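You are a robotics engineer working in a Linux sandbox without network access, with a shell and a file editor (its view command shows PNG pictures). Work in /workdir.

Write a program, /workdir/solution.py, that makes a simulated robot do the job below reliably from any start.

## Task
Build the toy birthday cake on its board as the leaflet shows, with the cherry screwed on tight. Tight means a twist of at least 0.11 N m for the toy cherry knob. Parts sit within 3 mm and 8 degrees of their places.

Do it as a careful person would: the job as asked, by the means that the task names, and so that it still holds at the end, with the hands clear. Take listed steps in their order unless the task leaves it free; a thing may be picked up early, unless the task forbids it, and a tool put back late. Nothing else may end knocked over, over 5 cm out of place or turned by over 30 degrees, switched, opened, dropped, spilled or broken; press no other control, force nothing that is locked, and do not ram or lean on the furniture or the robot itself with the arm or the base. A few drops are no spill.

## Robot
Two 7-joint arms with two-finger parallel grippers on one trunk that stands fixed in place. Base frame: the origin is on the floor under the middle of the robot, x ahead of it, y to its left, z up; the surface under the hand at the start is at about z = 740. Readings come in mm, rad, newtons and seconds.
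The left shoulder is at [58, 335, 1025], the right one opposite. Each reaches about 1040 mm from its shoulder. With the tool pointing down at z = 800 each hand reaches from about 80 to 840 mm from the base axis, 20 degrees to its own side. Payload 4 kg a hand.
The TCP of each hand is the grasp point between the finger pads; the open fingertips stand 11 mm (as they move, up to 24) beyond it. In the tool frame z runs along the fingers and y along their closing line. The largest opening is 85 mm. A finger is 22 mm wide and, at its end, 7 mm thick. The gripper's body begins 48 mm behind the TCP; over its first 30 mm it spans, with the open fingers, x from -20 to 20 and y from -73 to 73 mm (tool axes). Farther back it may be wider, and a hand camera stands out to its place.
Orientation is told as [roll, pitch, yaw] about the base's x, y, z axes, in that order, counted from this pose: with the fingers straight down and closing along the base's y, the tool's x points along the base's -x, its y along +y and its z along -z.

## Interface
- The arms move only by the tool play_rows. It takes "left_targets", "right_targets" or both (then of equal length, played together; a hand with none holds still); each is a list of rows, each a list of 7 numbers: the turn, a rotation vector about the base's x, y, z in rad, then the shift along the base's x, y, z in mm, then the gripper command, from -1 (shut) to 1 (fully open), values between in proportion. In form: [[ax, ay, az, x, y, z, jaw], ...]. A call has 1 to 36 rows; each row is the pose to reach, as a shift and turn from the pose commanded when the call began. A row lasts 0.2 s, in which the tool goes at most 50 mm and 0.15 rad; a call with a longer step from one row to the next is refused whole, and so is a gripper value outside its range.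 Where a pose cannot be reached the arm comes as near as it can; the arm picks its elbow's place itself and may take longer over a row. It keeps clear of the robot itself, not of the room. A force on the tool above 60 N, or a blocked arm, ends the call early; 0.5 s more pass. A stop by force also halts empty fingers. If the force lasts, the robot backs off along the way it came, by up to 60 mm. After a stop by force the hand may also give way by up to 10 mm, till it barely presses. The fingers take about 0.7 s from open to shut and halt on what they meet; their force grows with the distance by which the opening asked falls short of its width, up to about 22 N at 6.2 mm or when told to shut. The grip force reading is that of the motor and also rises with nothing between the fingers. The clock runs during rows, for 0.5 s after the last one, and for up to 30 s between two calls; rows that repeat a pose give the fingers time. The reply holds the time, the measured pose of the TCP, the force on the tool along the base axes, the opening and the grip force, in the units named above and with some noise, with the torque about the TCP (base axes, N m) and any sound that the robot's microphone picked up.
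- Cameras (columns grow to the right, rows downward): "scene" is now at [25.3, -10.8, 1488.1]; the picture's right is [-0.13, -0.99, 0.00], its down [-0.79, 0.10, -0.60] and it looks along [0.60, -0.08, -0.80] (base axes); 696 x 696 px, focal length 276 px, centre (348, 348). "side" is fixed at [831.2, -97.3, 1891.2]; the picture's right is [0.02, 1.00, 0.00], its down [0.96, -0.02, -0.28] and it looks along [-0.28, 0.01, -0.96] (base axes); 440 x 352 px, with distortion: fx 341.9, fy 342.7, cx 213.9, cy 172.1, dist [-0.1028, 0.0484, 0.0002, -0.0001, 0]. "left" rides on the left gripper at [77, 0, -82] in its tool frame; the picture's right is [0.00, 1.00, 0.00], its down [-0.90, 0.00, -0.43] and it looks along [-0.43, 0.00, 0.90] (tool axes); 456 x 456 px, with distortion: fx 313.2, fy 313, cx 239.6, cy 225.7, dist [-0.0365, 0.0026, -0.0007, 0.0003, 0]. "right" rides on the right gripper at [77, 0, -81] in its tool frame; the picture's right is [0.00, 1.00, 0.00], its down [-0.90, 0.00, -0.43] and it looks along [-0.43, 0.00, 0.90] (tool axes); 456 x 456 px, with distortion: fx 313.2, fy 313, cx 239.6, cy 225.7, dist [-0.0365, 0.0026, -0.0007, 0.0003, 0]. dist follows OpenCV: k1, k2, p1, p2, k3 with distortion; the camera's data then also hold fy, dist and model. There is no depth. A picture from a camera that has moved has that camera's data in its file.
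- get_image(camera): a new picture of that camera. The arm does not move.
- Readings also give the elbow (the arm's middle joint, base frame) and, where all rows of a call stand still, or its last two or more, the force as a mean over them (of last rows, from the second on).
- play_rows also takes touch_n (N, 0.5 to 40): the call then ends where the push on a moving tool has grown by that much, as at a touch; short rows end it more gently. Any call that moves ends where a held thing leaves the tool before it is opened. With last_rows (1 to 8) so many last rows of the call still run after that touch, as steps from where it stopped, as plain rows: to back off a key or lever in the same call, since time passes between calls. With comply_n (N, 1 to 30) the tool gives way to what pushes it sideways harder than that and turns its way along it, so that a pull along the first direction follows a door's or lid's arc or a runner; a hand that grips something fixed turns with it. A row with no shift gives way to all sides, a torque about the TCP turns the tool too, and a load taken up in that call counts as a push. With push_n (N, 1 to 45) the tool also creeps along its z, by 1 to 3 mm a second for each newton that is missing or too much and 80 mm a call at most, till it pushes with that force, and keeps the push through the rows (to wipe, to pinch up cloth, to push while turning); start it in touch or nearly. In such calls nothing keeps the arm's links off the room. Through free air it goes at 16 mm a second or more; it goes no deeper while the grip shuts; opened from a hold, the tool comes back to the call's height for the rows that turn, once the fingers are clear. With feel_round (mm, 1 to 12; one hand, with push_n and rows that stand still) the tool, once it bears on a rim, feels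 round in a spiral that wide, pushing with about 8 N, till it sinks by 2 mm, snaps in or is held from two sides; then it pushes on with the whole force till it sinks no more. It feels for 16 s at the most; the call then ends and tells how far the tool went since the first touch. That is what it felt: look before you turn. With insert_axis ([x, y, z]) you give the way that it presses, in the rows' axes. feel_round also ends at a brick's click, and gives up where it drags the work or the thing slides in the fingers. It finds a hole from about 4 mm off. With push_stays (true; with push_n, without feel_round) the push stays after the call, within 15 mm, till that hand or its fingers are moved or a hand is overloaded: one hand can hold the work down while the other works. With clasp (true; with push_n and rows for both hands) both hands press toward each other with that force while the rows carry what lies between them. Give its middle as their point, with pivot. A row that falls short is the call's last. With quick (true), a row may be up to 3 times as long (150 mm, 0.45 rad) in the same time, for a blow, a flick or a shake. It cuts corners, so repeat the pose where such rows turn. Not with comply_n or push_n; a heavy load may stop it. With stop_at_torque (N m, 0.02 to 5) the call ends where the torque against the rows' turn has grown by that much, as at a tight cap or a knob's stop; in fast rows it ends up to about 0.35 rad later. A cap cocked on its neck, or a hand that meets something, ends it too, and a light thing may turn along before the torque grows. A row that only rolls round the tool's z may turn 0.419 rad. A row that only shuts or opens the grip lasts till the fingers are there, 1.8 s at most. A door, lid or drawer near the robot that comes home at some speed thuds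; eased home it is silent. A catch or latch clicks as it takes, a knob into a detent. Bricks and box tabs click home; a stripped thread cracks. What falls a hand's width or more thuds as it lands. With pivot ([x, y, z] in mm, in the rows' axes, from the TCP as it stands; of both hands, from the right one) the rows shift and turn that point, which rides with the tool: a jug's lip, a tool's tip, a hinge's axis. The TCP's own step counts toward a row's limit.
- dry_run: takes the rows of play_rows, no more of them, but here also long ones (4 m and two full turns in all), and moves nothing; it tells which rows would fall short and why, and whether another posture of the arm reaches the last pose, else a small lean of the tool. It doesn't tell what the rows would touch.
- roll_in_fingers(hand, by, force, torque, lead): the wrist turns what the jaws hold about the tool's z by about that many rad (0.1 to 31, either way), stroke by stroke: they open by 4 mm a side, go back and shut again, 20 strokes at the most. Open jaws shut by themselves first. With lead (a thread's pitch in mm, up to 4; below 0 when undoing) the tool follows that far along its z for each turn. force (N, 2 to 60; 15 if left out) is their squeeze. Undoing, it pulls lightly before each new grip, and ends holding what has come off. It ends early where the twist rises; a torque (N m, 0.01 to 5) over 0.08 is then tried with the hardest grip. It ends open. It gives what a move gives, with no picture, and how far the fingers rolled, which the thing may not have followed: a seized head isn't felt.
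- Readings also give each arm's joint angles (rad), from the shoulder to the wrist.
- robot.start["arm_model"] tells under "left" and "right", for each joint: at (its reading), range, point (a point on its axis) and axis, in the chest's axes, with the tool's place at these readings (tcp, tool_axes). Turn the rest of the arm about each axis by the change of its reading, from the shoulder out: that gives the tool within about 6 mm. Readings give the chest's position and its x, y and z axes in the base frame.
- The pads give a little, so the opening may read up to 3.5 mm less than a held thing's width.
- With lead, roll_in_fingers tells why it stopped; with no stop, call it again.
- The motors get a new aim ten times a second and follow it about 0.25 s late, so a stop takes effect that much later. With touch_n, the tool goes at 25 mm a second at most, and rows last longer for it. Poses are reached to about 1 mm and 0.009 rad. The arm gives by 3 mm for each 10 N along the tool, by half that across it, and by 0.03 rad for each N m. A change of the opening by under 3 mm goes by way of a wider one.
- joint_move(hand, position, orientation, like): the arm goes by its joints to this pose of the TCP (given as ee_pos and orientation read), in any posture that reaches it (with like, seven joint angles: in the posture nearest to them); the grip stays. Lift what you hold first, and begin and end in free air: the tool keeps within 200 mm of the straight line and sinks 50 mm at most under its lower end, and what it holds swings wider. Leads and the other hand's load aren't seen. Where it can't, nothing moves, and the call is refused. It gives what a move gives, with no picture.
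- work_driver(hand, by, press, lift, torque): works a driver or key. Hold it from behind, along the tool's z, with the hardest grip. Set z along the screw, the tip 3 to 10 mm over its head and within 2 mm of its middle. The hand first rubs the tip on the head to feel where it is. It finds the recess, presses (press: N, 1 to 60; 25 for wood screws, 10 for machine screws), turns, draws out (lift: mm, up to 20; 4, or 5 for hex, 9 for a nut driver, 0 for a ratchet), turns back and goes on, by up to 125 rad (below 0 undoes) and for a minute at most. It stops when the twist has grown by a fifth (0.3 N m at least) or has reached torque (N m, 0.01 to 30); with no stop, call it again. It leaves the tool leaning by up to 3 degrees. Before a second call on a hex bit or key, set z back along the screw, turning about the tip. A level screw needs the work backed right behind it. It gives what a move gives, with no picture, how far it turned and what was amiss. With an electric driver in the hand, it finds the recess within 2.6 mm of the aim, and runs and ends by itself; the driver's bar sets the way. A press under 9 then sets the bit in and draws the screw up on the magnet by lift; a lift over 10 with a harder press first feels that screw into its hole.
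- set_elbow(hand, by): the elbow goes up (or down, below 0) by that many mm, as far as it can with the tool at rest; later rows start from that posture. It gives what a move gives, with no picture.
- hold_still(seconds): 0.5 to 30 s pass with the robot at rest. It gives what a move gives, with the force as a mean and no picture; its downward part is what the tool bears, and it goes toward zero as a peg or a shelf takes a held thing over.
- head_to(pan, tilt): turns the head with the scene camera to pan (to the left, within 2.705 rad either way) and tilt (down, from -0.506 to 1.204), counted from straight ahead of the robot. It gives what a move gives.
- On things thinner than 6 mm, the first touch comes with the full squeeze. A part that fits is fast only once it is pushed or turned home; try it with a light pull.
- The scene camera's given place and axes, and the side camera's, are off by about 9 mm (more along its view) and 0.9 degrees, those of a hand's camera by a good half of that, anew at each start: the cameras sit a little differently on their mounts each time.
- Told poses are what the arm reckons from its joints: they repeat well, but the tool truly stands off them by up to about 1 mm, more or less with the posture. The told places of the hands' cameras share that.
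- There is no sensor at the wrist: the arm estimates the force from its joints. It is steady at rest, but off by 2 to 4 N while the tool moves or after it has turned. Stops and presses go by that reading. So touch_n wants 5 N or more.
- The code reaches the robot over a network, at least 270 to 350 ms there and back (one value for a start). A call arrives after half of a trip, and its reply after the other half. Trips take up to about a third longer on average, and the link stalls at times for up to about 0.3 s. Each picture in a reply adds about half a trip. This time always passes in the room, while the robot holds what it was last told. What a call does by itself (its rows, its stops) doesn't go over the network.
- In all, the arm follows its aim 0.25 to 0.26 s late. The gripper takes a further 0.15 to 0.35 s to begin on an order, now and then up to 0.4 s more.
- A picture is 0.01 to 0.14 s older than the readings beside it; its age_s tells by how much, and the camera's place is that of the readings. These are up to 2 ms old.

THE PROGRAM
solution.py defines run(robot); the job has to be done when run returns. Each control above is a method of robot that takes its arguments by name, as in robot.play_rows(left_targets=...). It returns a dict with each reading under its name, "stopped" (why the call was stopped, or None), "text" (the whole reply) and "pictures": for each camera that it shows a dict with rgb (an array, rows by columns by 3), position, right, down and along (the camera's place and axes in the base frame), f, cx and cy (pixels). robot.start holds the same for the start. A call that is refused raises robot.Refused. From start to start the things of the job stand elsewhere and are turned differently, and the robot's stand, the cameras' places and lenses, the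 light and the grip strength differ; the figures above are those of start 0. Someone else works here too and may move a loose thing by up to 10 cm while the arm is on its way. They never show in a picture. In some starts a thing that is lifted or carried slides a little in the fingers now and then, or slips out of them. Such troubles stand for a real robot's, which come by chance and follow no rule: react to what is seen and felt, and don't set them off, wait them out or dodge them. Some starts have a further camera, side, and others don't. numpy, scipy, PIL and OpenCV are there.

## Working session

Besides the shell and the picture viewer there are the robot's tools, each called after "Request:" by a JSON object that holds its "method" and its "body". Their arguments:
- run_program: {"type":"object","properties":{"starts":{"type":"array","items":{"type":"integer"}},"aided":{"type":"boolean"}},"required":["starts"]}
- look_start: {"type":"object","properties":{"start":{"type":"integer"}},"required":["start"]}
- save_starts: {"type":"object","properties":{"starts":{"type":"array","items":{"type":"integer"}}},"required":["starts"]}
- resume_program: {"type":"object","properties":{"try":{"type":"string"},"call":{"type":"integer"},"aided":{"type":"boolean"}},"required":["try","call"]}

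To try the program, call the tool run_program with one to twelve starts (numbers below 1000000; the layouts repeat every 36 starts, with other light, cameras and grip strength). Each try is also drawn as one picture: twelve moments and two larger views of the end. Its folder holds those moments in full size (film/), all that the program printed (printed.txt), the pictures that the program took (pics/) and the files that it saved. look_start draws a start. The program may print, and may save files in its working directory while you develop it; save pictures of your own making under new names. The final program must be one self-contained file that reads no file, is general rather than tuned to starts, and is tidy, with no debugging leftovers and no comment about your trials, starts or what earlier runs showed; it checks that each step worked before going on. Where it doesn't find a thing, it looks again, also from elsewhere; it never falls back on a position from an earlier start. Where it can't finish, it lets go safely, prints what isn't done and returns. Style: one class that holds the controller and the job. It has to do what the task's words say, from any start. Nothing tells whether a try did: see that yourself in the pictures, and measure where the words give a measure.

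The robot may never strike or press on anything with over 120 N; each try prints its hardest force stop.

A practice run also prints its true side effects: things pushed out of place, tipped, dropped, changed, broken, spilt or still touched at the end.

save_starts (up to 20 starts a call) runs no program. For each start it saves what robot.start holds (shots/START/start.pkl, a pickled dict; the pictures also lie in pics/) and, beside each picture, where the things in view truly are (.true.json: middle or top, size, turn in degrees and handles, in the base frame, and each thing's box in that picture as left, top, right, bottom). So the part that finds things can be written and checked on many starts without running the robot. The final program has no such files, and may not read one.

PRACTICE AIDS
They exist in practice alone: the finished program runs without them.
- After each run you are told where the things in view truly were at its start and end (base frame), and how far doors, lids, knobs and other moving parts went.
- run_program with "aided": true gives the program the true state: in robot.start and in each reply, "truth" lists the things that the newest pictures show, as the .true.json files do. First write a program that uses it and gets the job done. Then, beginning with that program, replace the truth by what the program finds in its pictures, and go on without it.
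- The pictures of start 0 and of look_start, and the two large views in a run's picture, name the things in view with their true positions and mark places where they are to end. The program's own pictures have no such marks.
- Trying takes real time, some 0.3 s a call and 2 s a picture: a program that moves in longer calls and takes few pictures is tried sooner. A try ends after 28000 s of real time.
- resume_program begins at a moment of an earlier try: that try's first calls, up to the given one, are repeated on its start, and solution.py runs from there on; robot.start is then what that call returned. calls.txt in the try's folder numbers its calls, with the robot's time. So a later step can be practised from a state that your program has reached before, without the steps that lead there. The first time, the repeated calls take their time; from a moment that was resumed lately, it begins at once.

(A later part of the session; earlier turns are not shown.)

Request:
{"method": "run_program", "body": {"starts": [110,111,112,113,114,115,116,117,118,119,120,121], "aided": false}}

```text
start 110: the program ran to its end; ended at 1159 s after 447 calls; force stops 0; side effects: none; picture: runs/032_start110/film.png
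truly, at the start (base frame, mm): chocolate toy slice middle [379.0, -12.0, 758.0], turned 146.0 degrees; pink toy slice middle [731.0, -291.0, 758.0], turned 47.0 degrees; chocolate toy slice middle [831.0, 259.0, 758.0], turned -108.0 degrees; pink toy slice middle [404.0, -269.0, 758.0], turned 119.0 degrees; chocolate toy slice middle [505.0, 127.0, 758.0], turned 140.0 degrees; pink toy slice middle [520.0, 232.0, 758.0], turned -59.0 degrees; six-sided toy cake core middle [400.0, -150.0, 793.0], turned 69.0 degrees; toy sponge disc middle [490.0, -488.0, 747.0], turned 175.0 degrees; toy jam disc middle [517.0, -224.0, 744.0], turned -11.0 degrees; toy cream disc middle [539.0, -390.0, 744.0], turned 41.0 degrees; toy sponge disc middle [609.0, -273.0, 747.0], turned 160.0 degrees; toy icing disc middle [716.0, -386.0, 746.0], turned 80.0 degrees; toy berry middle [750.0, 414.0, 761.0], turned 12.0 degrees; toy candle middle [696.0, 270.0, 783.0], turned -89.0 degrees; toy berry middle [521.0, 353.0, 761.0], turned 20.0 degrees; toy candle middle [697.0, 190.0, 783.0], turned -89.0 degrees
truly, at the end (base frame, mm): chocolate toy slice middle [664.0, -25.0, 788.0], turned 26.0 degrees; pink toy slice middle [575.0, -76.0, 788.0], turned -154.0 degrees; chocolate toy slice middle [620.0, -101.0, 788.0], turned -94.0 degrees; pink toy slice middle [620.0, 1.0, 788.0], turned 87.0 degrees; chocolate toy slice middle [575.0, -24.0, 788.0], turned 147.0 degrees; pink toy slice middle [664.0, -76.0, 788.0], turned -33.0 degrees; six-sided toy cake core middle [620.0, -50.0, 823.0], turned 88.0 degrees; toy sponge disc middle [619.0, -50.0, 845.0], turned -135.0 degrees; toy jam disc middle [620.0, -50.0, 824.0], turned 8.0 degrees; toy cream disc middle [620.0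, -50.0, 833.0], turned 83.0 degrees; toy sponge disc middle [620.0, -50.0, 813.0], turned -150.0 degrees; toy icing disc middle [620.0, -50.0, 858.0], turned 114.0 degrees; toy berry middle [574.0, -24.0, 813.0], turned -33.0 degrees; toy candle middle [573.0, -77.0, 829.0], turned -120.0 degrees; toy berry middle [619.0, -102.0, 813.0], turned -25.0 degrees; toy candle middle [666.0, -77.0, 829.0], turned -7.0 degrees
The cake is built and the cherry is tight.

start 111: the program ran to its end; ended at 1385 s after 518 calls; force stops 0; side effects: none; picture: runs/032_start111/film.png
truly, at the start (base frame, mm): chocolate toy slice middle [375.0, 107.0, 758.0], turned -66.0 degrees; pink toy slice middle [317.0, -70.0, 758.0], turned -119.0 degrees; chocolate toy slice middle [475.0, 370.0, 758.0], turned -115.0 degrees; pink toy slice middle [726.0, -161.0, 758.0], turned -42.0 degrees; chocolate toy slice middle [810.0, 416.0, 758.0], turned -35.0 degrees; pink toy slice middle [816.0, 309.0, 758.0], turned -85.0 degrees; six-sided toy cake core middle [575.0, -217.0, 793.0], turned -65.0 degrees; toy sponge disc middle [494.0, -353.0, 747.0], turned -141.0 degrees; toy jam disc middle [805.0, -289.0, 744.0], turned -56.0 degrees; toy cream disc middle [596.0, -311.0, 744.0], turned 170.0 degrees; toy sponge disc middle [476.0, -110.0, 747.0], turned 9.0 degrees; toy icing disc middle [705.0, -286.0, 746.0], turned -7.0 degrees; toy berry middle [630.0, 223.0, 761.0], turned 82.0 degrees; toy candle middle [731.0, 427.0, 783.0], turned -92.0 degrees; toy berry middle [578.0, 197.0, 761.0], turned 88.0 degrees; toy candle middle [729.0, 347.0, 783.0], turned -92.0 degrees
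truly, at the end (base frame, mm): chocolate toy slice middle [665.0, 76.0, 788.0], turned 28.0 degrees; pink toy slice middle [665.0, 24.0, 788.0], turned -31.0 degrees; chocolate toy slice middle [576.0, 75.0, 788.0], turned 148.0 degrees; pink toy slice middle [620.0, 102.0, 788.0], turned 87.0 degrees; chocolate toy slice middle [620.0, -1.0, 788.0], turned -92.0 degrees; pink toy slice middle [576.0, 25.0, 788.0], turned -153.0 degrees; six-sided toy cake core middle [620.0, 50.0, 823.0], turned -31.0 degrees; toy sponge disc middle [621.0, 50.0, 845.0], turned -110.0 degrees; toy jam disc middle [621.0, 50.0, 824.0], turned -25.0 degrees; toy cream disc middle [621.0, 50.0, 833.0], turned -160.0 degrees; toy sponge disc middle [621.0, 51.0, 813.0], turned 41.0 degrees; toy icing disc middle [621.0, 50.0, 858.0], turned 24.0 degrees; toy berry middle [666.0, 76.0, 813.0], turned 67.0 degrees; toy candle middle [666.0, 24.0, 829.0], turned -136.0 degrees; toy berry middle [620.0, -2.0, 813.0], turned 73.0 degrees; toy candle middle [620.0, 103.0, 829.0], turned -122.0 degrees
Looking for the chocolate slice.
The cake is built and the cherry is tight.

start 112: the program ran to its end; ended at 1180 s after 458 calls; force stops 0; side effects: none; picture: runs/032_start112/film.png
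truly, at the start (base frame, mm): chocolate toy slice middle [456.0, 239.0, 758.0], turned 80.0 degrees; pink toy slice middle [418.0, -19.0, 758.0], turned 169.0 degrees; chocolate toy slice middle [542.0, 289.0, 758.0], turned 1.0 degrees; pink toy slice middle [557.0, -151.0, 758.0], turned -109.0 degrees; chocolate toy slice middle [634.0, 248.0, 758.0], turned 149.0 degrees; pink toy slice middle [496.0, 390.0, 758.0], turned -89.0 degrees; six-sided toy cake core middle [493.0, -451.0, 793.0], turned -67.0 degrees; toy sponge disc middle [590.0, -311.0, 747.0], turned -8.0 degrees; toy jam disc middle [346.0, -190.0, 744.0], turned 124.0 degrees; toy cream disc middle [789.0, -334.0, 744.0], turned 96.0 degrees; toy sponge disc middle [692.0, -130.0, 747.0], turned -45.0 degrees; toy icing disc middle [832.0, -238.0, 746.0], turned 144.0 degrees; toy berry middle [791.0, 214.0, 761.0], turned 169.0 degrees; toy candle middle [718.0, 384.0, 783.0], turned -89.0 degrees; toy berry middle [660.0, 438.0, 761.0], turned -117.0 degrees; toy candle middle [720.0, 304.0, 783.0], turned -89.0 degrees
truly, at the end (base frame, mm): chocolate toy slice middle [575.0, 76.0, 788.0], turned 147.0 degrees; pink toy slice middle [620.0, 101.0, 788.0], turned 87.0 degrees; chocolate toy slice middle [664.0, 76.0, 788.0], turned 27.0 degrees; pink toy slice middle [575.0, 25.0, 788.0], turned -154.0 degrees; chocolate toy slice middle [620.0, -1.0, 788.0], turned -94.0 degrees; pink toy slice middle [664.0, 25.0, 788.0], turned -33.0 degrees; six-sided toy cake core middle [620.0, 50.0, 823.0], turned -30.0 degrees; toy sponge disc middle [619.0, 51.0, 813.0], turned 48.0 degrees; toy jam disc middle [619.0, 51.0, 824.0], turned 162.0 degrees; toy cream disc middle [620.0,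 50.0, 833.0], turned 137.0 degrees; toy sponge disc middle [619.0, 51.0, 845.0], turned -26.0 degrees; toy icing disc middle [619.0, 50.0, 858.0], turned 178.0 degrees; toy berry middle [666.0, 77.0, 813.0], turned 79.0 degrees; toy candle middle [573.0, 24.0, 829.0], turned -118.0 degrees; toy berry middle [574.0, 77.0, 813.0], turned -127.0 degrees; toy candle middle [619.0, 103.0, 829.0], turned -103.0 degrees
The cake is built and the cherry is tight.

start 113: the program ran to its end; ended at 1269 s after 473 calls; force stops 0; side effects: none; picture: runs/032_start113/film.png
truly, at the start (base frame, mm): chocolate toy slice middle [418.0, -4.0, 758.0], turned -114.0 degrees; pink toy slice middle [416.0, -119.0, 758.0], turned 67.0 degrees; chocolate toy slice middle [604.0, 256.0, 758.0], turned 8.0 degrees; pink toy slice middle [492.0, -231.0, 758.0], turned 64.0 degrees; chocolate toy slice middle [615.0, 115.0, 758.0], turned 102.0 degrees; pink toy slice middle [394.0, 112.0, 758.0], turned -84.0 degrees; six-sided toy cake core middle [459.0, -332.0, 793.0], turned -9.0 degrees; toy sponge disc middle [713.0, -367.0, 747.0], turned 87.0 degrees; toy jam disc middle [647.0, -247.0, 744.0], turned -176.0 degrees; toy cream disc middle [899.0, -415.0, 744.0], turned 158.0 degrees; toy sponge disc middle [758.0, -239.0, 747.0], turned -32.0 degrees; toy icing disc middle [758.0, -540.0, 746.0], turned -177.0 degrees; toy berry middle [643.0, 208.0, 751.0], turned -45.0 degrees; toy candle middle [725.0, 285.0, 783.0], turned -90.0 degrees; toy berry middle [775.0, 103.0, 761.0], turned 132.0 degrees; toy candle middle [725.0, 205.0, 783.0], turned -90.0 degrees
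truly, at the end (base frame, mm): chocolate toy slice middle [576.0, -25.0, 788.0], turned 147.0 degrees; pink toy slice middle [664.0, -75.0, 788.0], turned -32.0 degrees; chocolate toy slice middle [664.0, -25.0, 788.0], turned 28.0 degrees; pink toy slice middle [620.0, 1.0, 788.0], turned 87.0 degrees; chocolate toy slice middle [620.0, -101.0, 788.0], turned -93.0 degrees; pink toy slice middle [575.0, -76.0, 788.0], turned -154.0 degrees; six-sided toy cake core middle [620.0, -50.0, 823.0], turned 29.0 degrees; toy sponge disc middle [621.0, -50.0, 845.0], turned 122.0 degrees; toy jam disc middle [621.0, -50.0, 824.0], turned -157.0 degrees; toy cream disc middle [621.0, -50.0, 833.0], turned -153.0 degrees; toy sponge disc middle [621.0, -50.0, 813.0], turned -13.0 degrees; toy icing disc middle [620.0, -50.0, 858.0], turned -129.0 degrees; toy berry middle [574.0, -24.0, 813.0], turned 136.0 degrees; toy candle middle [620.0, 4.0, 829.0], turned -120.0 degrees; toy berry middle [620.0, -103.0, 813.0], turned 73.0 degrees; toy candle middle [574.0, -77.0, 829.0], turned -120.0 degrees
The cake is built and the cherry is tight.

start 114: the program ran to its end; ended at 1323 s after 521 calls; force stops 0; side effects: none; picture: runs/032_start114/film.png
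truly, at the start (base frame, mm): chocolate toy slice middle [601.0, 239.0, 758.0], turned 59.0 degrees; pink toy slice middle [393.0, -61.0, 758.0], turned 85.0 degrees; chocolate toy slice middle [543.0, 365.0, 758.0], turned -112.0 degrees; pink toy slice middle [694.0, -415.0, 758.0], turned 103.0 degrees; chocolate toy slice middle [445.0, 83.0, 758.0], turned -113.0 degrees; pink toy slice middle [468.0, 253.0, 758.0], turned -24.0 degrees; six-sided toy cake core middle [340.0, -227.0, 793.0], turned 5.0 degrees; toy sponge disc middle [532.0, -165.0, 747.0], turned -120.0 degrees; toy jam disc middle [695.0, -315.0, 744.0], turned -101.0 degrees; toy cream disc middle [649.0, -215.0, 744.0], turned 153.0 degrees; toy sponge disc middle [834.0, -304.0, 747.0], turned 54.0 degrees; toy icing disc middle [528.0, -309.0, 746.0], turned -42.0 degrees; toy berry middle [630.0, 317.0, 761.0], turned 70.0 degrees; toy candle middle [725.0, 385.0, 783.0], turned -90.0 degrees; toy berry middle [701.0, 546.0, 761.0], turned -159.0 degrees; toy candle middle [725.0, 305.0, 783.0], turned -90.0 degrees
truly, at the end (base frame, mm): chocolate toy slice middle [620.0, 0.0, 788.0], turned -92.0 degrees; pink toy slice middle [576.0, 25.0, 788.0], turned -153.0 degrees; chocolate toy slice middle [575.0, 76.0, 788.0], turned 147.0 degrees; pink toy slice middle [620.0, 102.0, 788.0], turned 87.0 degrees; chocolate toy slice middle [664.0, 76.0, 788.0], turned 27.0 degrees; pink toy slice middle [664.0, 25.0, 788.0], turned -32.0 degrees; six-sided toy cake core middle [620.0, 51.0, 823.0], turned 28.0 degrees; toy sponge disc middle [619.0, 52.0, 813.0], turned -101.0 degrees; toy jam disc middle [619.0, 51.0, 824.0], turned -47.0 degrees; toy cream disc middle [619.0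, 51.0, 833.0], turned -179.0 degrees; toy sponge disc middle [619.0, 51.0, 845.0], turned 89.0 degrees; toy icing disc middle [619.0, 51.0, 858.0], turned -1.0 degrees; toy berry middle [574.0, 77.0, 813.0], turned 48.0 degrees; toy candle middle [621.0, 104.0, 829.0], turned -120.0 degrees; toy berry middle [620.0, -2.0, 813.0], turned 157.0 degrees; toy candle middle [666.0, 24.0, 829.0], turned -120.0 degrees
Looking for the chocolate slice.
Looking for the chocolate slice.
Looking for the jam disc.
The cake is built and the cherry is tight.

start 115: the program ran to its end; ended at 1167 s after 463 calls; force stops 0; side effects: none; picture: runs/032_start115/film.png
truly, at the start (base frame, mm): chocolate toy slice middle [499.0, 143.0, 758.0], turned -47.0 degrees; pink toy slice middle [553.0, -340.0, 758.0], turned -19.0 degrees; chocolate toy slice middle [642.0, 231.0, 758.0], turned -162.0 degrees; pink toy slice middle [322.0, -327.0, 758.0], turned -103.0 degrees; chocolate toy slice middle [630.0, 89.0, 758.0], turned 67.0 degrees; pink toy slice middle [401.0, -79.0, 758.0], turned 3.0 degrees; six-sided toy cake core middle [424.0, -545.0, 793.0], turned -61.0 degrees; toy sponge disc middle [555.0, -485.0, 747.0], turned -99.0 degrees; toy jam disc middle [907.0, -415.0, 744.0], turned -166.0 degrees; toy cream disc middle [455.0, -198.0, 744.0], turned 78.0 degrees; toy sponge disc middle [649.0, -322.0, 747.0], turned 167.0 degrees; toy icing disc middle [691.0, -461.0, 746.0], turned -69.0 degrees; toy berry middle [539.0, 295.0, 761.0], turned -141.0 degrees; toy candle middle [725.0, 235.0, 783.0], turned -90.0 degrees; toy berry middle [786.0, 352.0, 761.0], turned 138.0 degrees; toy candle middle [725.0, 155.0, 783.0], turned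 -90.0 degrees
truly, at the end (base frame, mm): chocolate toy slice middle [620.0, -151.0, 788.0], turned -92.0 degrees; pink toy slice middle [665.0, -126.0, 788.0], turned -33.0 degrees; chocolate toy slice middle [576.0, -74.0, 788.0], turned 147.0 degrees; pink toy slice middle [576.0, -126.0, 788.0], turned -153.0 degrees; chocolate toy slice middle [665.0, -75.0, 788.0], turned 27.0 degrees; pink toy slice middle [620.0, -49.0, 788.0], turned 87.0 degrees; six-sided toy cake core middle [620.0, -100.0, 823.0], turned -31.0 degrees; toy sponge disc middle [621.0, -100.0, 845.0], turned -58.0 degrees; toy jam disc middle [621.0, -100.0, 824.0], turned -102.0 degrees; toy cream disc middle [620.0, -100.0, 833.0], turned 82.0 degrees; toy sponge disc middle [621.0, -100.0, 813.0], turned -152.0 degrees; toy icing disc middle [621.0, -100.0, 858.0], turned -28.0 degrees; toy berry middle [621.0, -154.0, 813.0], turned -125.0 degrees; toy candle middle [621.0, -47.0, 829.0], turned -120.0 degrees; toy berry middle [666.0, -74.0, 813.0], turned 137.0 degrees; toy candle middle [574.0, -127.0, 829.0], turned -120.0 degrees
The cake is built and the cherry is tight.

start 116: the program ran to its end; ended at 1325 s after 500 calls; force stops 0; side effects: none; picture: runs/032_start116/film.png
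truly, at the start (base frame, mm): chocolate toy slice middle [505.0, 267.0, 758.0], turned 14.0 degrees; pink toy slice middle [399.0, -47.0, 758.0], turned -131.0 degrees; chocolate toy slice middle [416.0, 130.0, 758.0], turned 164.0 degrees; pink toy slice middle [472.0, -284.0, 758.0], turned 148.0 degrees; chocolate toy slice middle [600.0, 222.0, 758.0], turned 117.0 degrees; pink toy slice middle [625.0, 395.0, 758.0], turned 53.0 degrees; six-sided toy cake core middle [346.0, -334.0, 793.0], turned -80.0 degrees; toy sponge disc middle [595.0, -226.0, 747.0], turned -90.0 degrees; toy jam disc middle [575.0, -351.0, 744.0], turned -109.0 degrees; toy cream disc middle [542.0, -122.0, 744.0], turned 117.0 degrees; toy sponge disc middle [742.0, -132.0, 747.0], turned 165.0 degrees; toy icing disc middle [775.0, -276.0, 746.0], turned 128.0 degrees; toy berry middle [876.0, 301.0, 761.0], turned 2.0 degrees; toy candle middle [737.0, 392.0, 783.0], turned -94.0 degrees; toy berry middle [585.0, 507.0, 761.0], turned 136.0 degrees; toy candle middle [731.0, 313.0, 783.0], turned -94.0 degrees
truly, at the end (base frame, mm): chocolate toy slice middle [576.0, 76.0, 788.0], turned 147.0 degrees; pink toy slice middle [620.0, 101.0, 788.0], turned 86.0 degrees; chocolate toy slice middle [665.0, 76.0, 788.0], turned 27.0 degrees; pink toy slice middle [576.0, 25.0, 788.0], turned -153.0 degrees; chocolate toy slice middle [620.0, -1.0, 788.0], turned -93.0 degrees; pink toy slice middle [665.0, 24.0, 788.0], turned -33.0 degrees; six-sided toy cake core middle [621.0, 50.0, 823.0], turned -31.0 degrees; toy sponge disc middle [621.0, 50.0, 845.0], turned -63.0 degrees; toy jam disc middle [621.0, 50.0, 824.0], turned -76.0 degrees; toy cream disc middle [621.0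, 50.0, 833.0], turned 129.0 degrees; toy sponge disc middle [621.0, 50.0, 813.0], turned -164.0 degrees; toy icing disc middle [621.0, 50.0, 858.0], turned 162.0 degrees; toy berry middle [667.0, 77.0, 813.0], turned -111.0 degrees; toy candle middle [575.0, 24.0, 829.0], turned -139.0 degrees; toy berry middle [620.0, -2.0, 813.0], turned 58.0 degrees; toy candle middle [620.0, 103.0, 829.0], turned -109.0 degrees
The sponge disc slipped out of the fingers.
Looking for the sponge disc.
The berry slipped out of the fingers.
Looking for the berry.
The cake is built and the cherry is tight.

start 117: the program ran to its end; ended at 1225 s after 478 calls; force stops 0; side effects: none; picture: runs/032_start117/film.png
truly, at the start (base frame, mm): chocolate toy slice middle [389.0, -131.0, 758.0], turned 31.0 degrees; pink toy slice middle [502.0, -306.0, 758.0], turned 139.0 degrees; chocolate toy slice middle [458.0, 125.0, 758.0], turned -29.0 degrees; pink toy slice middle [718.0, -277.0, 758.0], turned 164.0 degrees; chocolate toy slice middle [388.0, 4.0, 758.0], turned -57.0 degrees; pink toy slice middle [470.0, 244.0, 758.0], turned 76.0 degrees; six-sided toy cake core middle [346.0, -319.0, 793.0], turned -86.0 degrees; toy sponge disc middle [615.0, -288.0, 747.0], turned 103.0 degrees; toy jam disc middle [656.0, -521.0, 744.0], turned 114.0 degrees; toy cream disc middle [683.0, -416.0, 744.0], turned 35.0 degrees; toy sponge disc middle [873.0, -350.0, 747.0], turned 145.0 degrees; toy icing disc middle [325.0, -422.0, 746.0], turned 161.0 degrees; toy berry middle [843.0, 255.0, 761.0], turned 55.0 degrees; toy candle middle [673.0, 236.0, 783.0], turned -96.0 degrees; toy berry middle [549.0, 223.0, 761.0], turned 116.0 degrees; toy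 candle middle [665.0, 157.0, 783.0], turned -96.0 degrees
truly, at the end (base frame, mm): chocolate toy slice middle [576.0, -74.0, 788.0], turned 147.0 degrees; pink toy slice middle [575.0, -125.0, 788.0], turned -153.0 degrees; chocolate toy slice middle [620.0, -151.0, 788.0], turned -92.0 degrees; pink toy slice middle [664.0, -126.0, 788.0], turned -32.0 degrees; chocolate toy slice middle [664.0, -74.0, 788.0], turned 27.0 degrees; pink toy slice middle [620.0, -48.0, 788.0], turned 86.0 degrees; six-sided toy cake core middle [620.0, -99.0, 823.0], turned -91.0 degrees; toy sponge disc middle [619.0, -99.0, 845.0], turned 121.0 degrees; toy jam disc middle [620.0, -99.0, 824.0], turned 153.0 degrees; toy cream disc middle [620.0, -99.0, 833.0], turned 68.0 degrees; toy sponge disc middle [620.0, -99.0, 813.0], turned -176.0 degrees; toy icing disc middle [619.0, -99.0, 858.0], turned -151.0 degrees; toy berry middle [574.0, -73.0, 813.0], turned 24.0 degrees; toy candle middle [666.0, -126.0, 829.0], turned -5.0 degrees; toy berry middle [666.0, -73.0, 813.0], turned -108.0 degrees; toy candle middle [620.0, -47.0, 829.0], turned -110.0 degrees
Looking for the chocolate slice.
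The cake is built and the cherry is tight.

start 118: the program ran to its end; ended at 1310 s after 517 calls; force stops 0; side effects: none; picture: runs/032_start118/film.png
truly, at the start (base frame, mm): chocolate toy slice middle [901.0, 224.0, 758.0], turned -17.0 degrees; pink toy slice middle [521.0, -326.0, 758.0], turned 47.0 degrees; chocolate toy slice middle [543.0, 179.0, 758.0], turned 110.0 degrees; pink toy slice middle [449.0, -455.0, 758.0], turned -129.0 degrees; chocolate toy slice middle [445.0, 29.0, 758.0], turned -11.0 degrees; pink toy slice middle [550.0, 282.0, 758.0], turned 2.0 degrees; six-sided toy cake core middle [704.0, -541.0, 793.0], turned -47.0 degrees; toy sponge disc middle [596.0, -225.0, 747.0], turned 50.0 degrees; toy jam disc middle [569.0, -434.0, 744.0], turned -101.0 degrees; toy cream disc middle [794.0, -401.0, 744.0], turned 71.0 degrees; toy sponge disc middle [694.0, -399.0, 747.0], turned -90.0 degrees; toy icing disc middle [709.0, -242.0, 746.0], turned -14.0 degrees; toy berry middle [866.0, 372.0, 761.0], turned 103.0 degrees; toy candle middle [725.0, 285.0, 783.0], turned -90.0 degrees; toy berry middle [370.0, 166.0, 761.0], turned -31.0 degrees; toy candle middle [725.0, 205.0, 783.0], turned -90.0 degrees
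truly, at the end (base frame, mm): chocolate toy slice middle [665.0, -24.0, 788.0], turned 26.0 degrees; pink toy slice middle [620.0, 1.0, 788.0], turned 86.0 degrees; chocolate toy slice middle [620.0, -101.0, 788.0], turned -92.0 degrees; pink toy slice middle [576.0, -76.0, 788.0], turned -153.0 degrees; chocolate toy slice middle [576.0, -24.0, 788.0], turned 147.0 degrees; pink toy slice middle [665.0, -76.0, 788.0], turned -33.0 degrees; six-sided toy cake core middle [620.0, -50.0, 823.0], turned -32.0 degrees; toy sponge disc middle [620.0, -50.0, 813.0], turned 81.0 degrees; toy jam disc middle [620.0, -50.0, 824.0], turned -61.0 degrees; toy cream disc middle [620.0, -50.0, 833.0], turned 104.0 degrees; toy sponge disc middle [620.0, -50.0, 845.0], turned -59.0 degrees; toy icing disc middle [620.0, -50.0, 858.0], turned 3.0 degrees; toy berry middle [667.0, -23.0, 813.0], turned -2.0 degrees; toy candle middle [621.0, 3.0, 829.0], turned -120.0 degrees; toy berry middle [574.0, -23.0, 813.0], turned -60.0 degrees; toy candle middle [574.0, -77.0, 829.0], turned -120.0 degrees
The cake is built and the cherry is tight.

start 119: the program ran to its end; ended at 1194 s after 457 calls; force stops 0; side effects: none; picture: runs/032_start119/film.png
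truly, at the start (base frame, mm): chocolate toy slice middle [584.0, 124.0, 758.0], turned 68.0 degrees; pink toy slice middle [403.0, -73.0, 758.0], turned -165.0 degrees; chocolate toy slice middle [618.0, 232.0, 758.0], turned 81.0 degrees; pink toy slice middle [608.0, -561.0, 758.0], turned -92.0 degrees; chocolate toy slice middle [611.0, 348.0, 758.0], turned 179.0 degrees; pink toy slice middle [372.0, 229.0, 758.0], turned 136.0 degrees; six-sided toy cake core middle [619.0, -225.0, 793.0], turned -170.0 degrees; toy sponge disc middle [560.0, -368.0, 747.0], turned -82.0 degrees; toy jam disc middle [387.0, -301.0, 744.0], turned 156.0 degrees; toy cream disc middle [370.0, -422.0, 744.0], turned 91.0 degrees; toy sponge disc middle [698.0, -295.0, 747.0], turned -86.0 degrees; toy icing disc middle [698.0, -422.0, 746.0], turned 142.0 degrees; toy berry middle [764.0, 25.0, 761.0], turned -11.0 degrees; toy candle middle [717.0, 271.0, 783.0], turned -87.0 degrees; toy berry middle [479.0, 203.0, 761.0], turned -174.0 degrees; toy candle middle [722.0, 191.0, 783.0], turned -87.0 degrees
truly, at the end (base frame, mm): chocolate toy slice middle [664.0, -24.0, 788.0], turned 28.0 degrees; pink toy slice middle [620.0, 1.0, 788.0], turned 88.0 degrees; chocolate toy slice middle [620.0, -101.0, 788.0], turned -93.0 degrees; pink toy slice middle [575.0, -76.0, 788.0], turned -153.0 degrees; chocolate toy slice middle [576.0, -24.0, 788.0], turned 147.0 degrees; pink toy slice middle [665.0, -75.0, 788.0], turned -32.0 degrees; six-sided toy cake core middle [620.0, -50.0, 823.0], turned -151.0 degrees; toy sponge disc middle [620.0, -50.0, 813.0], turned -19.0 degrees; toy jam disc middle [620.0, -49.0, 824.0], turned -171.0 degrees; toy cream disc middle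 [620.0, -49.0, 833.0], turned 131.0 degrees; toy sponge disc middle [620.0, -50.0, 845.0], turned -62.0 degrees; toy icing disc middle [620.0, -50.0, 858.0], turned -178.0 degrees; toy berry middle [620.0, -103.0, 813.0], turned 33.0 degrees; toy candle middle [666.0, -76.0, 829.0], turned -116.0 degrees; toy berry middle [574.0, -23.0, 813.0], turned 169.0 degrees; toy candle middle [574.0, -77.0, 829.0], turned -117.0 degrees
The cake is built and the cherry is tight.

start 120: the program ran to its end; ended at 1213 s after 467 calls; force stops 0; side effects: none; picture: runs/032_start120/film.png
truly, at the start (base frame, mm): chocolate toy slice middle [653.0, 385.0, 758.0], turned -92.0 degrees; pink toy slice middle [554.0, -237.0, 758.0], turned -59.0 degrees; chocolate toy slice middle [819.0, 409.0, 758.0], turned 102.0 degrees; pink toy slice middle [363.0, -132.0, 758.0], turned -40.0 degrees; chocolate toy slice middle [641.0, 259.0, 758.0], turned 15.0 degrees; pink toy slice middle [429.0, 309.0, 758.0], turned -38.0 degrees; six-sided toy cake core middle [488.0, -375.0, 793.0], turned 35.0 degrees; toy sponge disc middle [891.0, -297.0, 747.0], turned -9.0 degrees; toy jam disc middle [557.0, -468.0, 744.0], turned 100.0 degrees; toy cream disc middle [758.0, -229.0, 744.0], turned -72.0 degrees; toy sponge disc middle [788.0, -371.0, 747.0], turned -133.0 degrees; toy icing disc middle [703.0, -516.0, 746.0], turned -77.0 degrees; toy berry middle [450.0, 149.0, 761.0], turned -177.0 degrees; toy candle middle [775.0, 270.0, 783.0], turned -95.0 degrees; toy berry middle [774.0, 13.0, 761.0], turned 163.0 degrees; toy candle middle [767.0, 190.0, 783.0], turned -95.0 degrees
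truly, at the end (base frame, mm): chocolate toy slice middle [576.0, -25.0, 788.0], turned 147.0 degrees; pink toy slice middle [575.0, -75.0, 788.0], turned -154.0 degrees; chocolate toy slice middle [664.0, -24.0, 788.0], turned 27.0 degrees; pink toy slice middle [664.0, -75.0, 788.0], turned -32.0 degrees; chocolate toy slice middle [620.0, -101.0, 788.0], turned -93.0 degrees; pink toy slice middle [620.0, 2.0, 788.0], turned 87.0 degrees; six-sided toy cake core middle [620.0, -49.0, 823.0], turned 87.0 degrees; toy sponge disc middle [620.0, -49.0, 813.0], turned 22.0 degrees; toy jam disc middle [620.0, -49.0, 824.0], turned 146.0 degrees; toy cream disc middle [620.0, -49.0, 833.0], turned -56.0 degrees; toy sponge disc middle [621.0, -49.0, 845.0], turned -101.0 degrees; toy icing disc middle [620.0, -49.0, 858.0], turned -29.0 degrees; toy berry middle [574.0, -23.0, 813.0], turned 167.0 degrees; toy candle middle [574.0, -76.0, 829.0], turned -119.0 degrees; toy berry middle [666.0, -23.0, 813.0], turned 104.0 degrees; toy candle middle [620.0, 4.0, 829.0], turned -139.0 degrees
The cake is built and the cherry is tight.

start 121: the program ran to its end; ended at 1255 s after 501 calls; force stops 0; side effects: none; picture: runs/032_start121/film.png
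truly, at the start (base frame, mm): chocolate toy slice middle [498.0, -196.0, 758.0], turned -80.0 degrees; pink toy slice middle [630.0, -184.0, 758.0], turned -100.0 degrees; chocolate toy slice middle [643.0, 461.0, 758.0], turned -73.0 degrees; pink toy slice middle [585.0, -298.0, 758.0], turned 93.0 degrees; chocolate toy slice middle [451.0, 121.0, 758.0], turned 16.0 degrees; pink toy slice middle [642.0, 297.0, 758.0], turned 29.0 degrees; six-sided toy cake core middle [468.0, -5.0, 793.0], turned 81.0 degrees; toy sponge disc middle [756.0, -457.0, 747.0], turned -10.0 degrees; toy jam disc middle [693.0, -332.0, 744.0], turned 129.0 degrees; toy cream disc middle [903.0, -355.0, 744.0], turned 104.0 degrees; toy sponge disc middle [479.0, -363.0, 747.0], turned -69.0 degrees; toy icing disc middle [745.0, -228.0, 746.0], turned -12.0 degrees; toy berry middle [562.0, 214.0, 761.0], turned 75.0 degrees; toy candle middle [747.0, 380.0, 783.0], turned -88.0 degrees; toy berry middle [585.0, 157.0, 761.0], turned -9.0 degrees; toy candle middle [749.0, 300.0, 783.0], turned -88.0 degrees
truly, at the end (base frame, mm): chocolate toy slice middle [715.0, 26.0, 788.0], turned 29.0 degrees; pink toy slice middle [714.0, -25.0, 788.0], turned -32.0 degrees; chocolate toy slice middle [670.0, -51.0, 788.0], turned -92.0 degrees; pink toy slice middle [670.0, 51.0, 788.0], turned 88.0 degrees; chocolate toy slice middle [626.0, 26.0, 788.0], turned 149.0 degrees; pink toy slice middle [626.0, -26.0, 788.0], turned -151.0 degrees; six-sided toy cake core middle [669.0, 0.0, 823.0], turned 90.0 degrees; toy sponge disc middle [670.0, 0.0, 845.0], turned 30.0 degrees; toy jam disc middle [670.0, 0.0, 824.0], turned 162.0 degrees; toy cream disc middle [670.0, 0.0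, 833.0], turned 145.0 degrees; toy sponge disc middle [670.0, 0.0, 813.0], turned -36.0 degrees; toy icing disc middle [670.0, 0.0, 858.0], turned 13.0 degrees; toy berry middle [670.0, -53.0, 813.0], turned 60.0 degrees; toy candle middle [624.0, -26.0, 829.0], turned -126.0 degrees; toy berry middle [624.0, 26.0, 813.0], turned -17.0 degrees; toy candle middle [716.0, -27.0, 829.0], turned -118.0 degrees
The cake is built and the cherry is tight.
```

```bash
cd /workdir; cat last.py; for d in runs/032_start*; do echo -n "$d rolls: $(grep -c roll_in $d/calls.txt)  durations:"; awk '{ if ($4=="roll_in_fingers") printf " %.0f", $2-p; p=$2 } END {print ""}' $d/calls.txt; done; ls runs/032_start110 runs/032_start110/film; python3 last.py 032_ && cp v/a.png v/a1.png && python3 last.py 032_ 4 && cp v/a.png v/a4.png; cmp solution.py runs/032_start110/solution.py && echo same
```

```text
import sys,glob,cv2,numpy as np
pre=sys.argv[1]; k=int(sys.argv[2]) if len(sys.argv)>2 else 1
ims=[]
for d in sorted(glob.glob(f'runs/{pre}*')):
    f=sorted(glob.glob(d+'/pics/*.png'),key=lambda f:int(f.split('/')[-1].split('_')[0]))[-k]
    im=cv2.imread(f); im=(255*(im/255)**.65).astype('u1')
    cv2.putText(im,d.split('start')[1],(5,25),0,.9,(0,255,255),2); ims.append(im)
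while len(ims)%4: ims.append(ims[0]*0)
cv2.imwrite('v/a.png',np.vstack([np.hstack(ims[i:i+4]) for i in range(0,len(ims),4)]))
runs/032_start110 rolls: 9  durations: 23 33 23 24 33 34 15 13 12
runs/032_start111 rolls: 9  durations: 33 34 33 33 34 33 15 13 13
runs/032_start112 rolls: 9  durations: 33 33 34 34 33 34 15 13 12
runs/032_start113 rolls: 9  durations: 34 34 34 34 23 34 15 13 12
runs/032_start114 rolls: 9  durations: 33 33 33 33 34 34 15 12 13
runs/032_start115 rolls: 9  durations: 23 23 23 23 23 24 15 13 13
runs/032_start116 rolls: 9  durations: 33 33 34 33 34 33 16 13 12
runs/032_start117 rolls: 9  durations: 23 23 23 23 24 24 14 13 13
runs/032_start118 rolls: 9  durations: 23 24 23 34 34 34 15 12 12
runs/032_start119 rolls: 9  durations: 33 33 34 34 34 34 15 13 13
runs/032_start120 rolls: 9  durations: 34 33 34 34 33 23 15 13 13
runs/032_start121 rolls: 9  durations: 34 33 33 33 34 33 15 13 12
runs/032_start110:
calls.txt
film
film.png
pics
printed.txt
solution.py

runs/032_start110/film:
00_0s.png
01_38s.png
02_72s.png
03_115s.png
04_186s.png
05_262s.png
06_365s.png
07_506s.png
08_720s.png
09_888s.png
10_1041s.png
11_1159s.png
same
```

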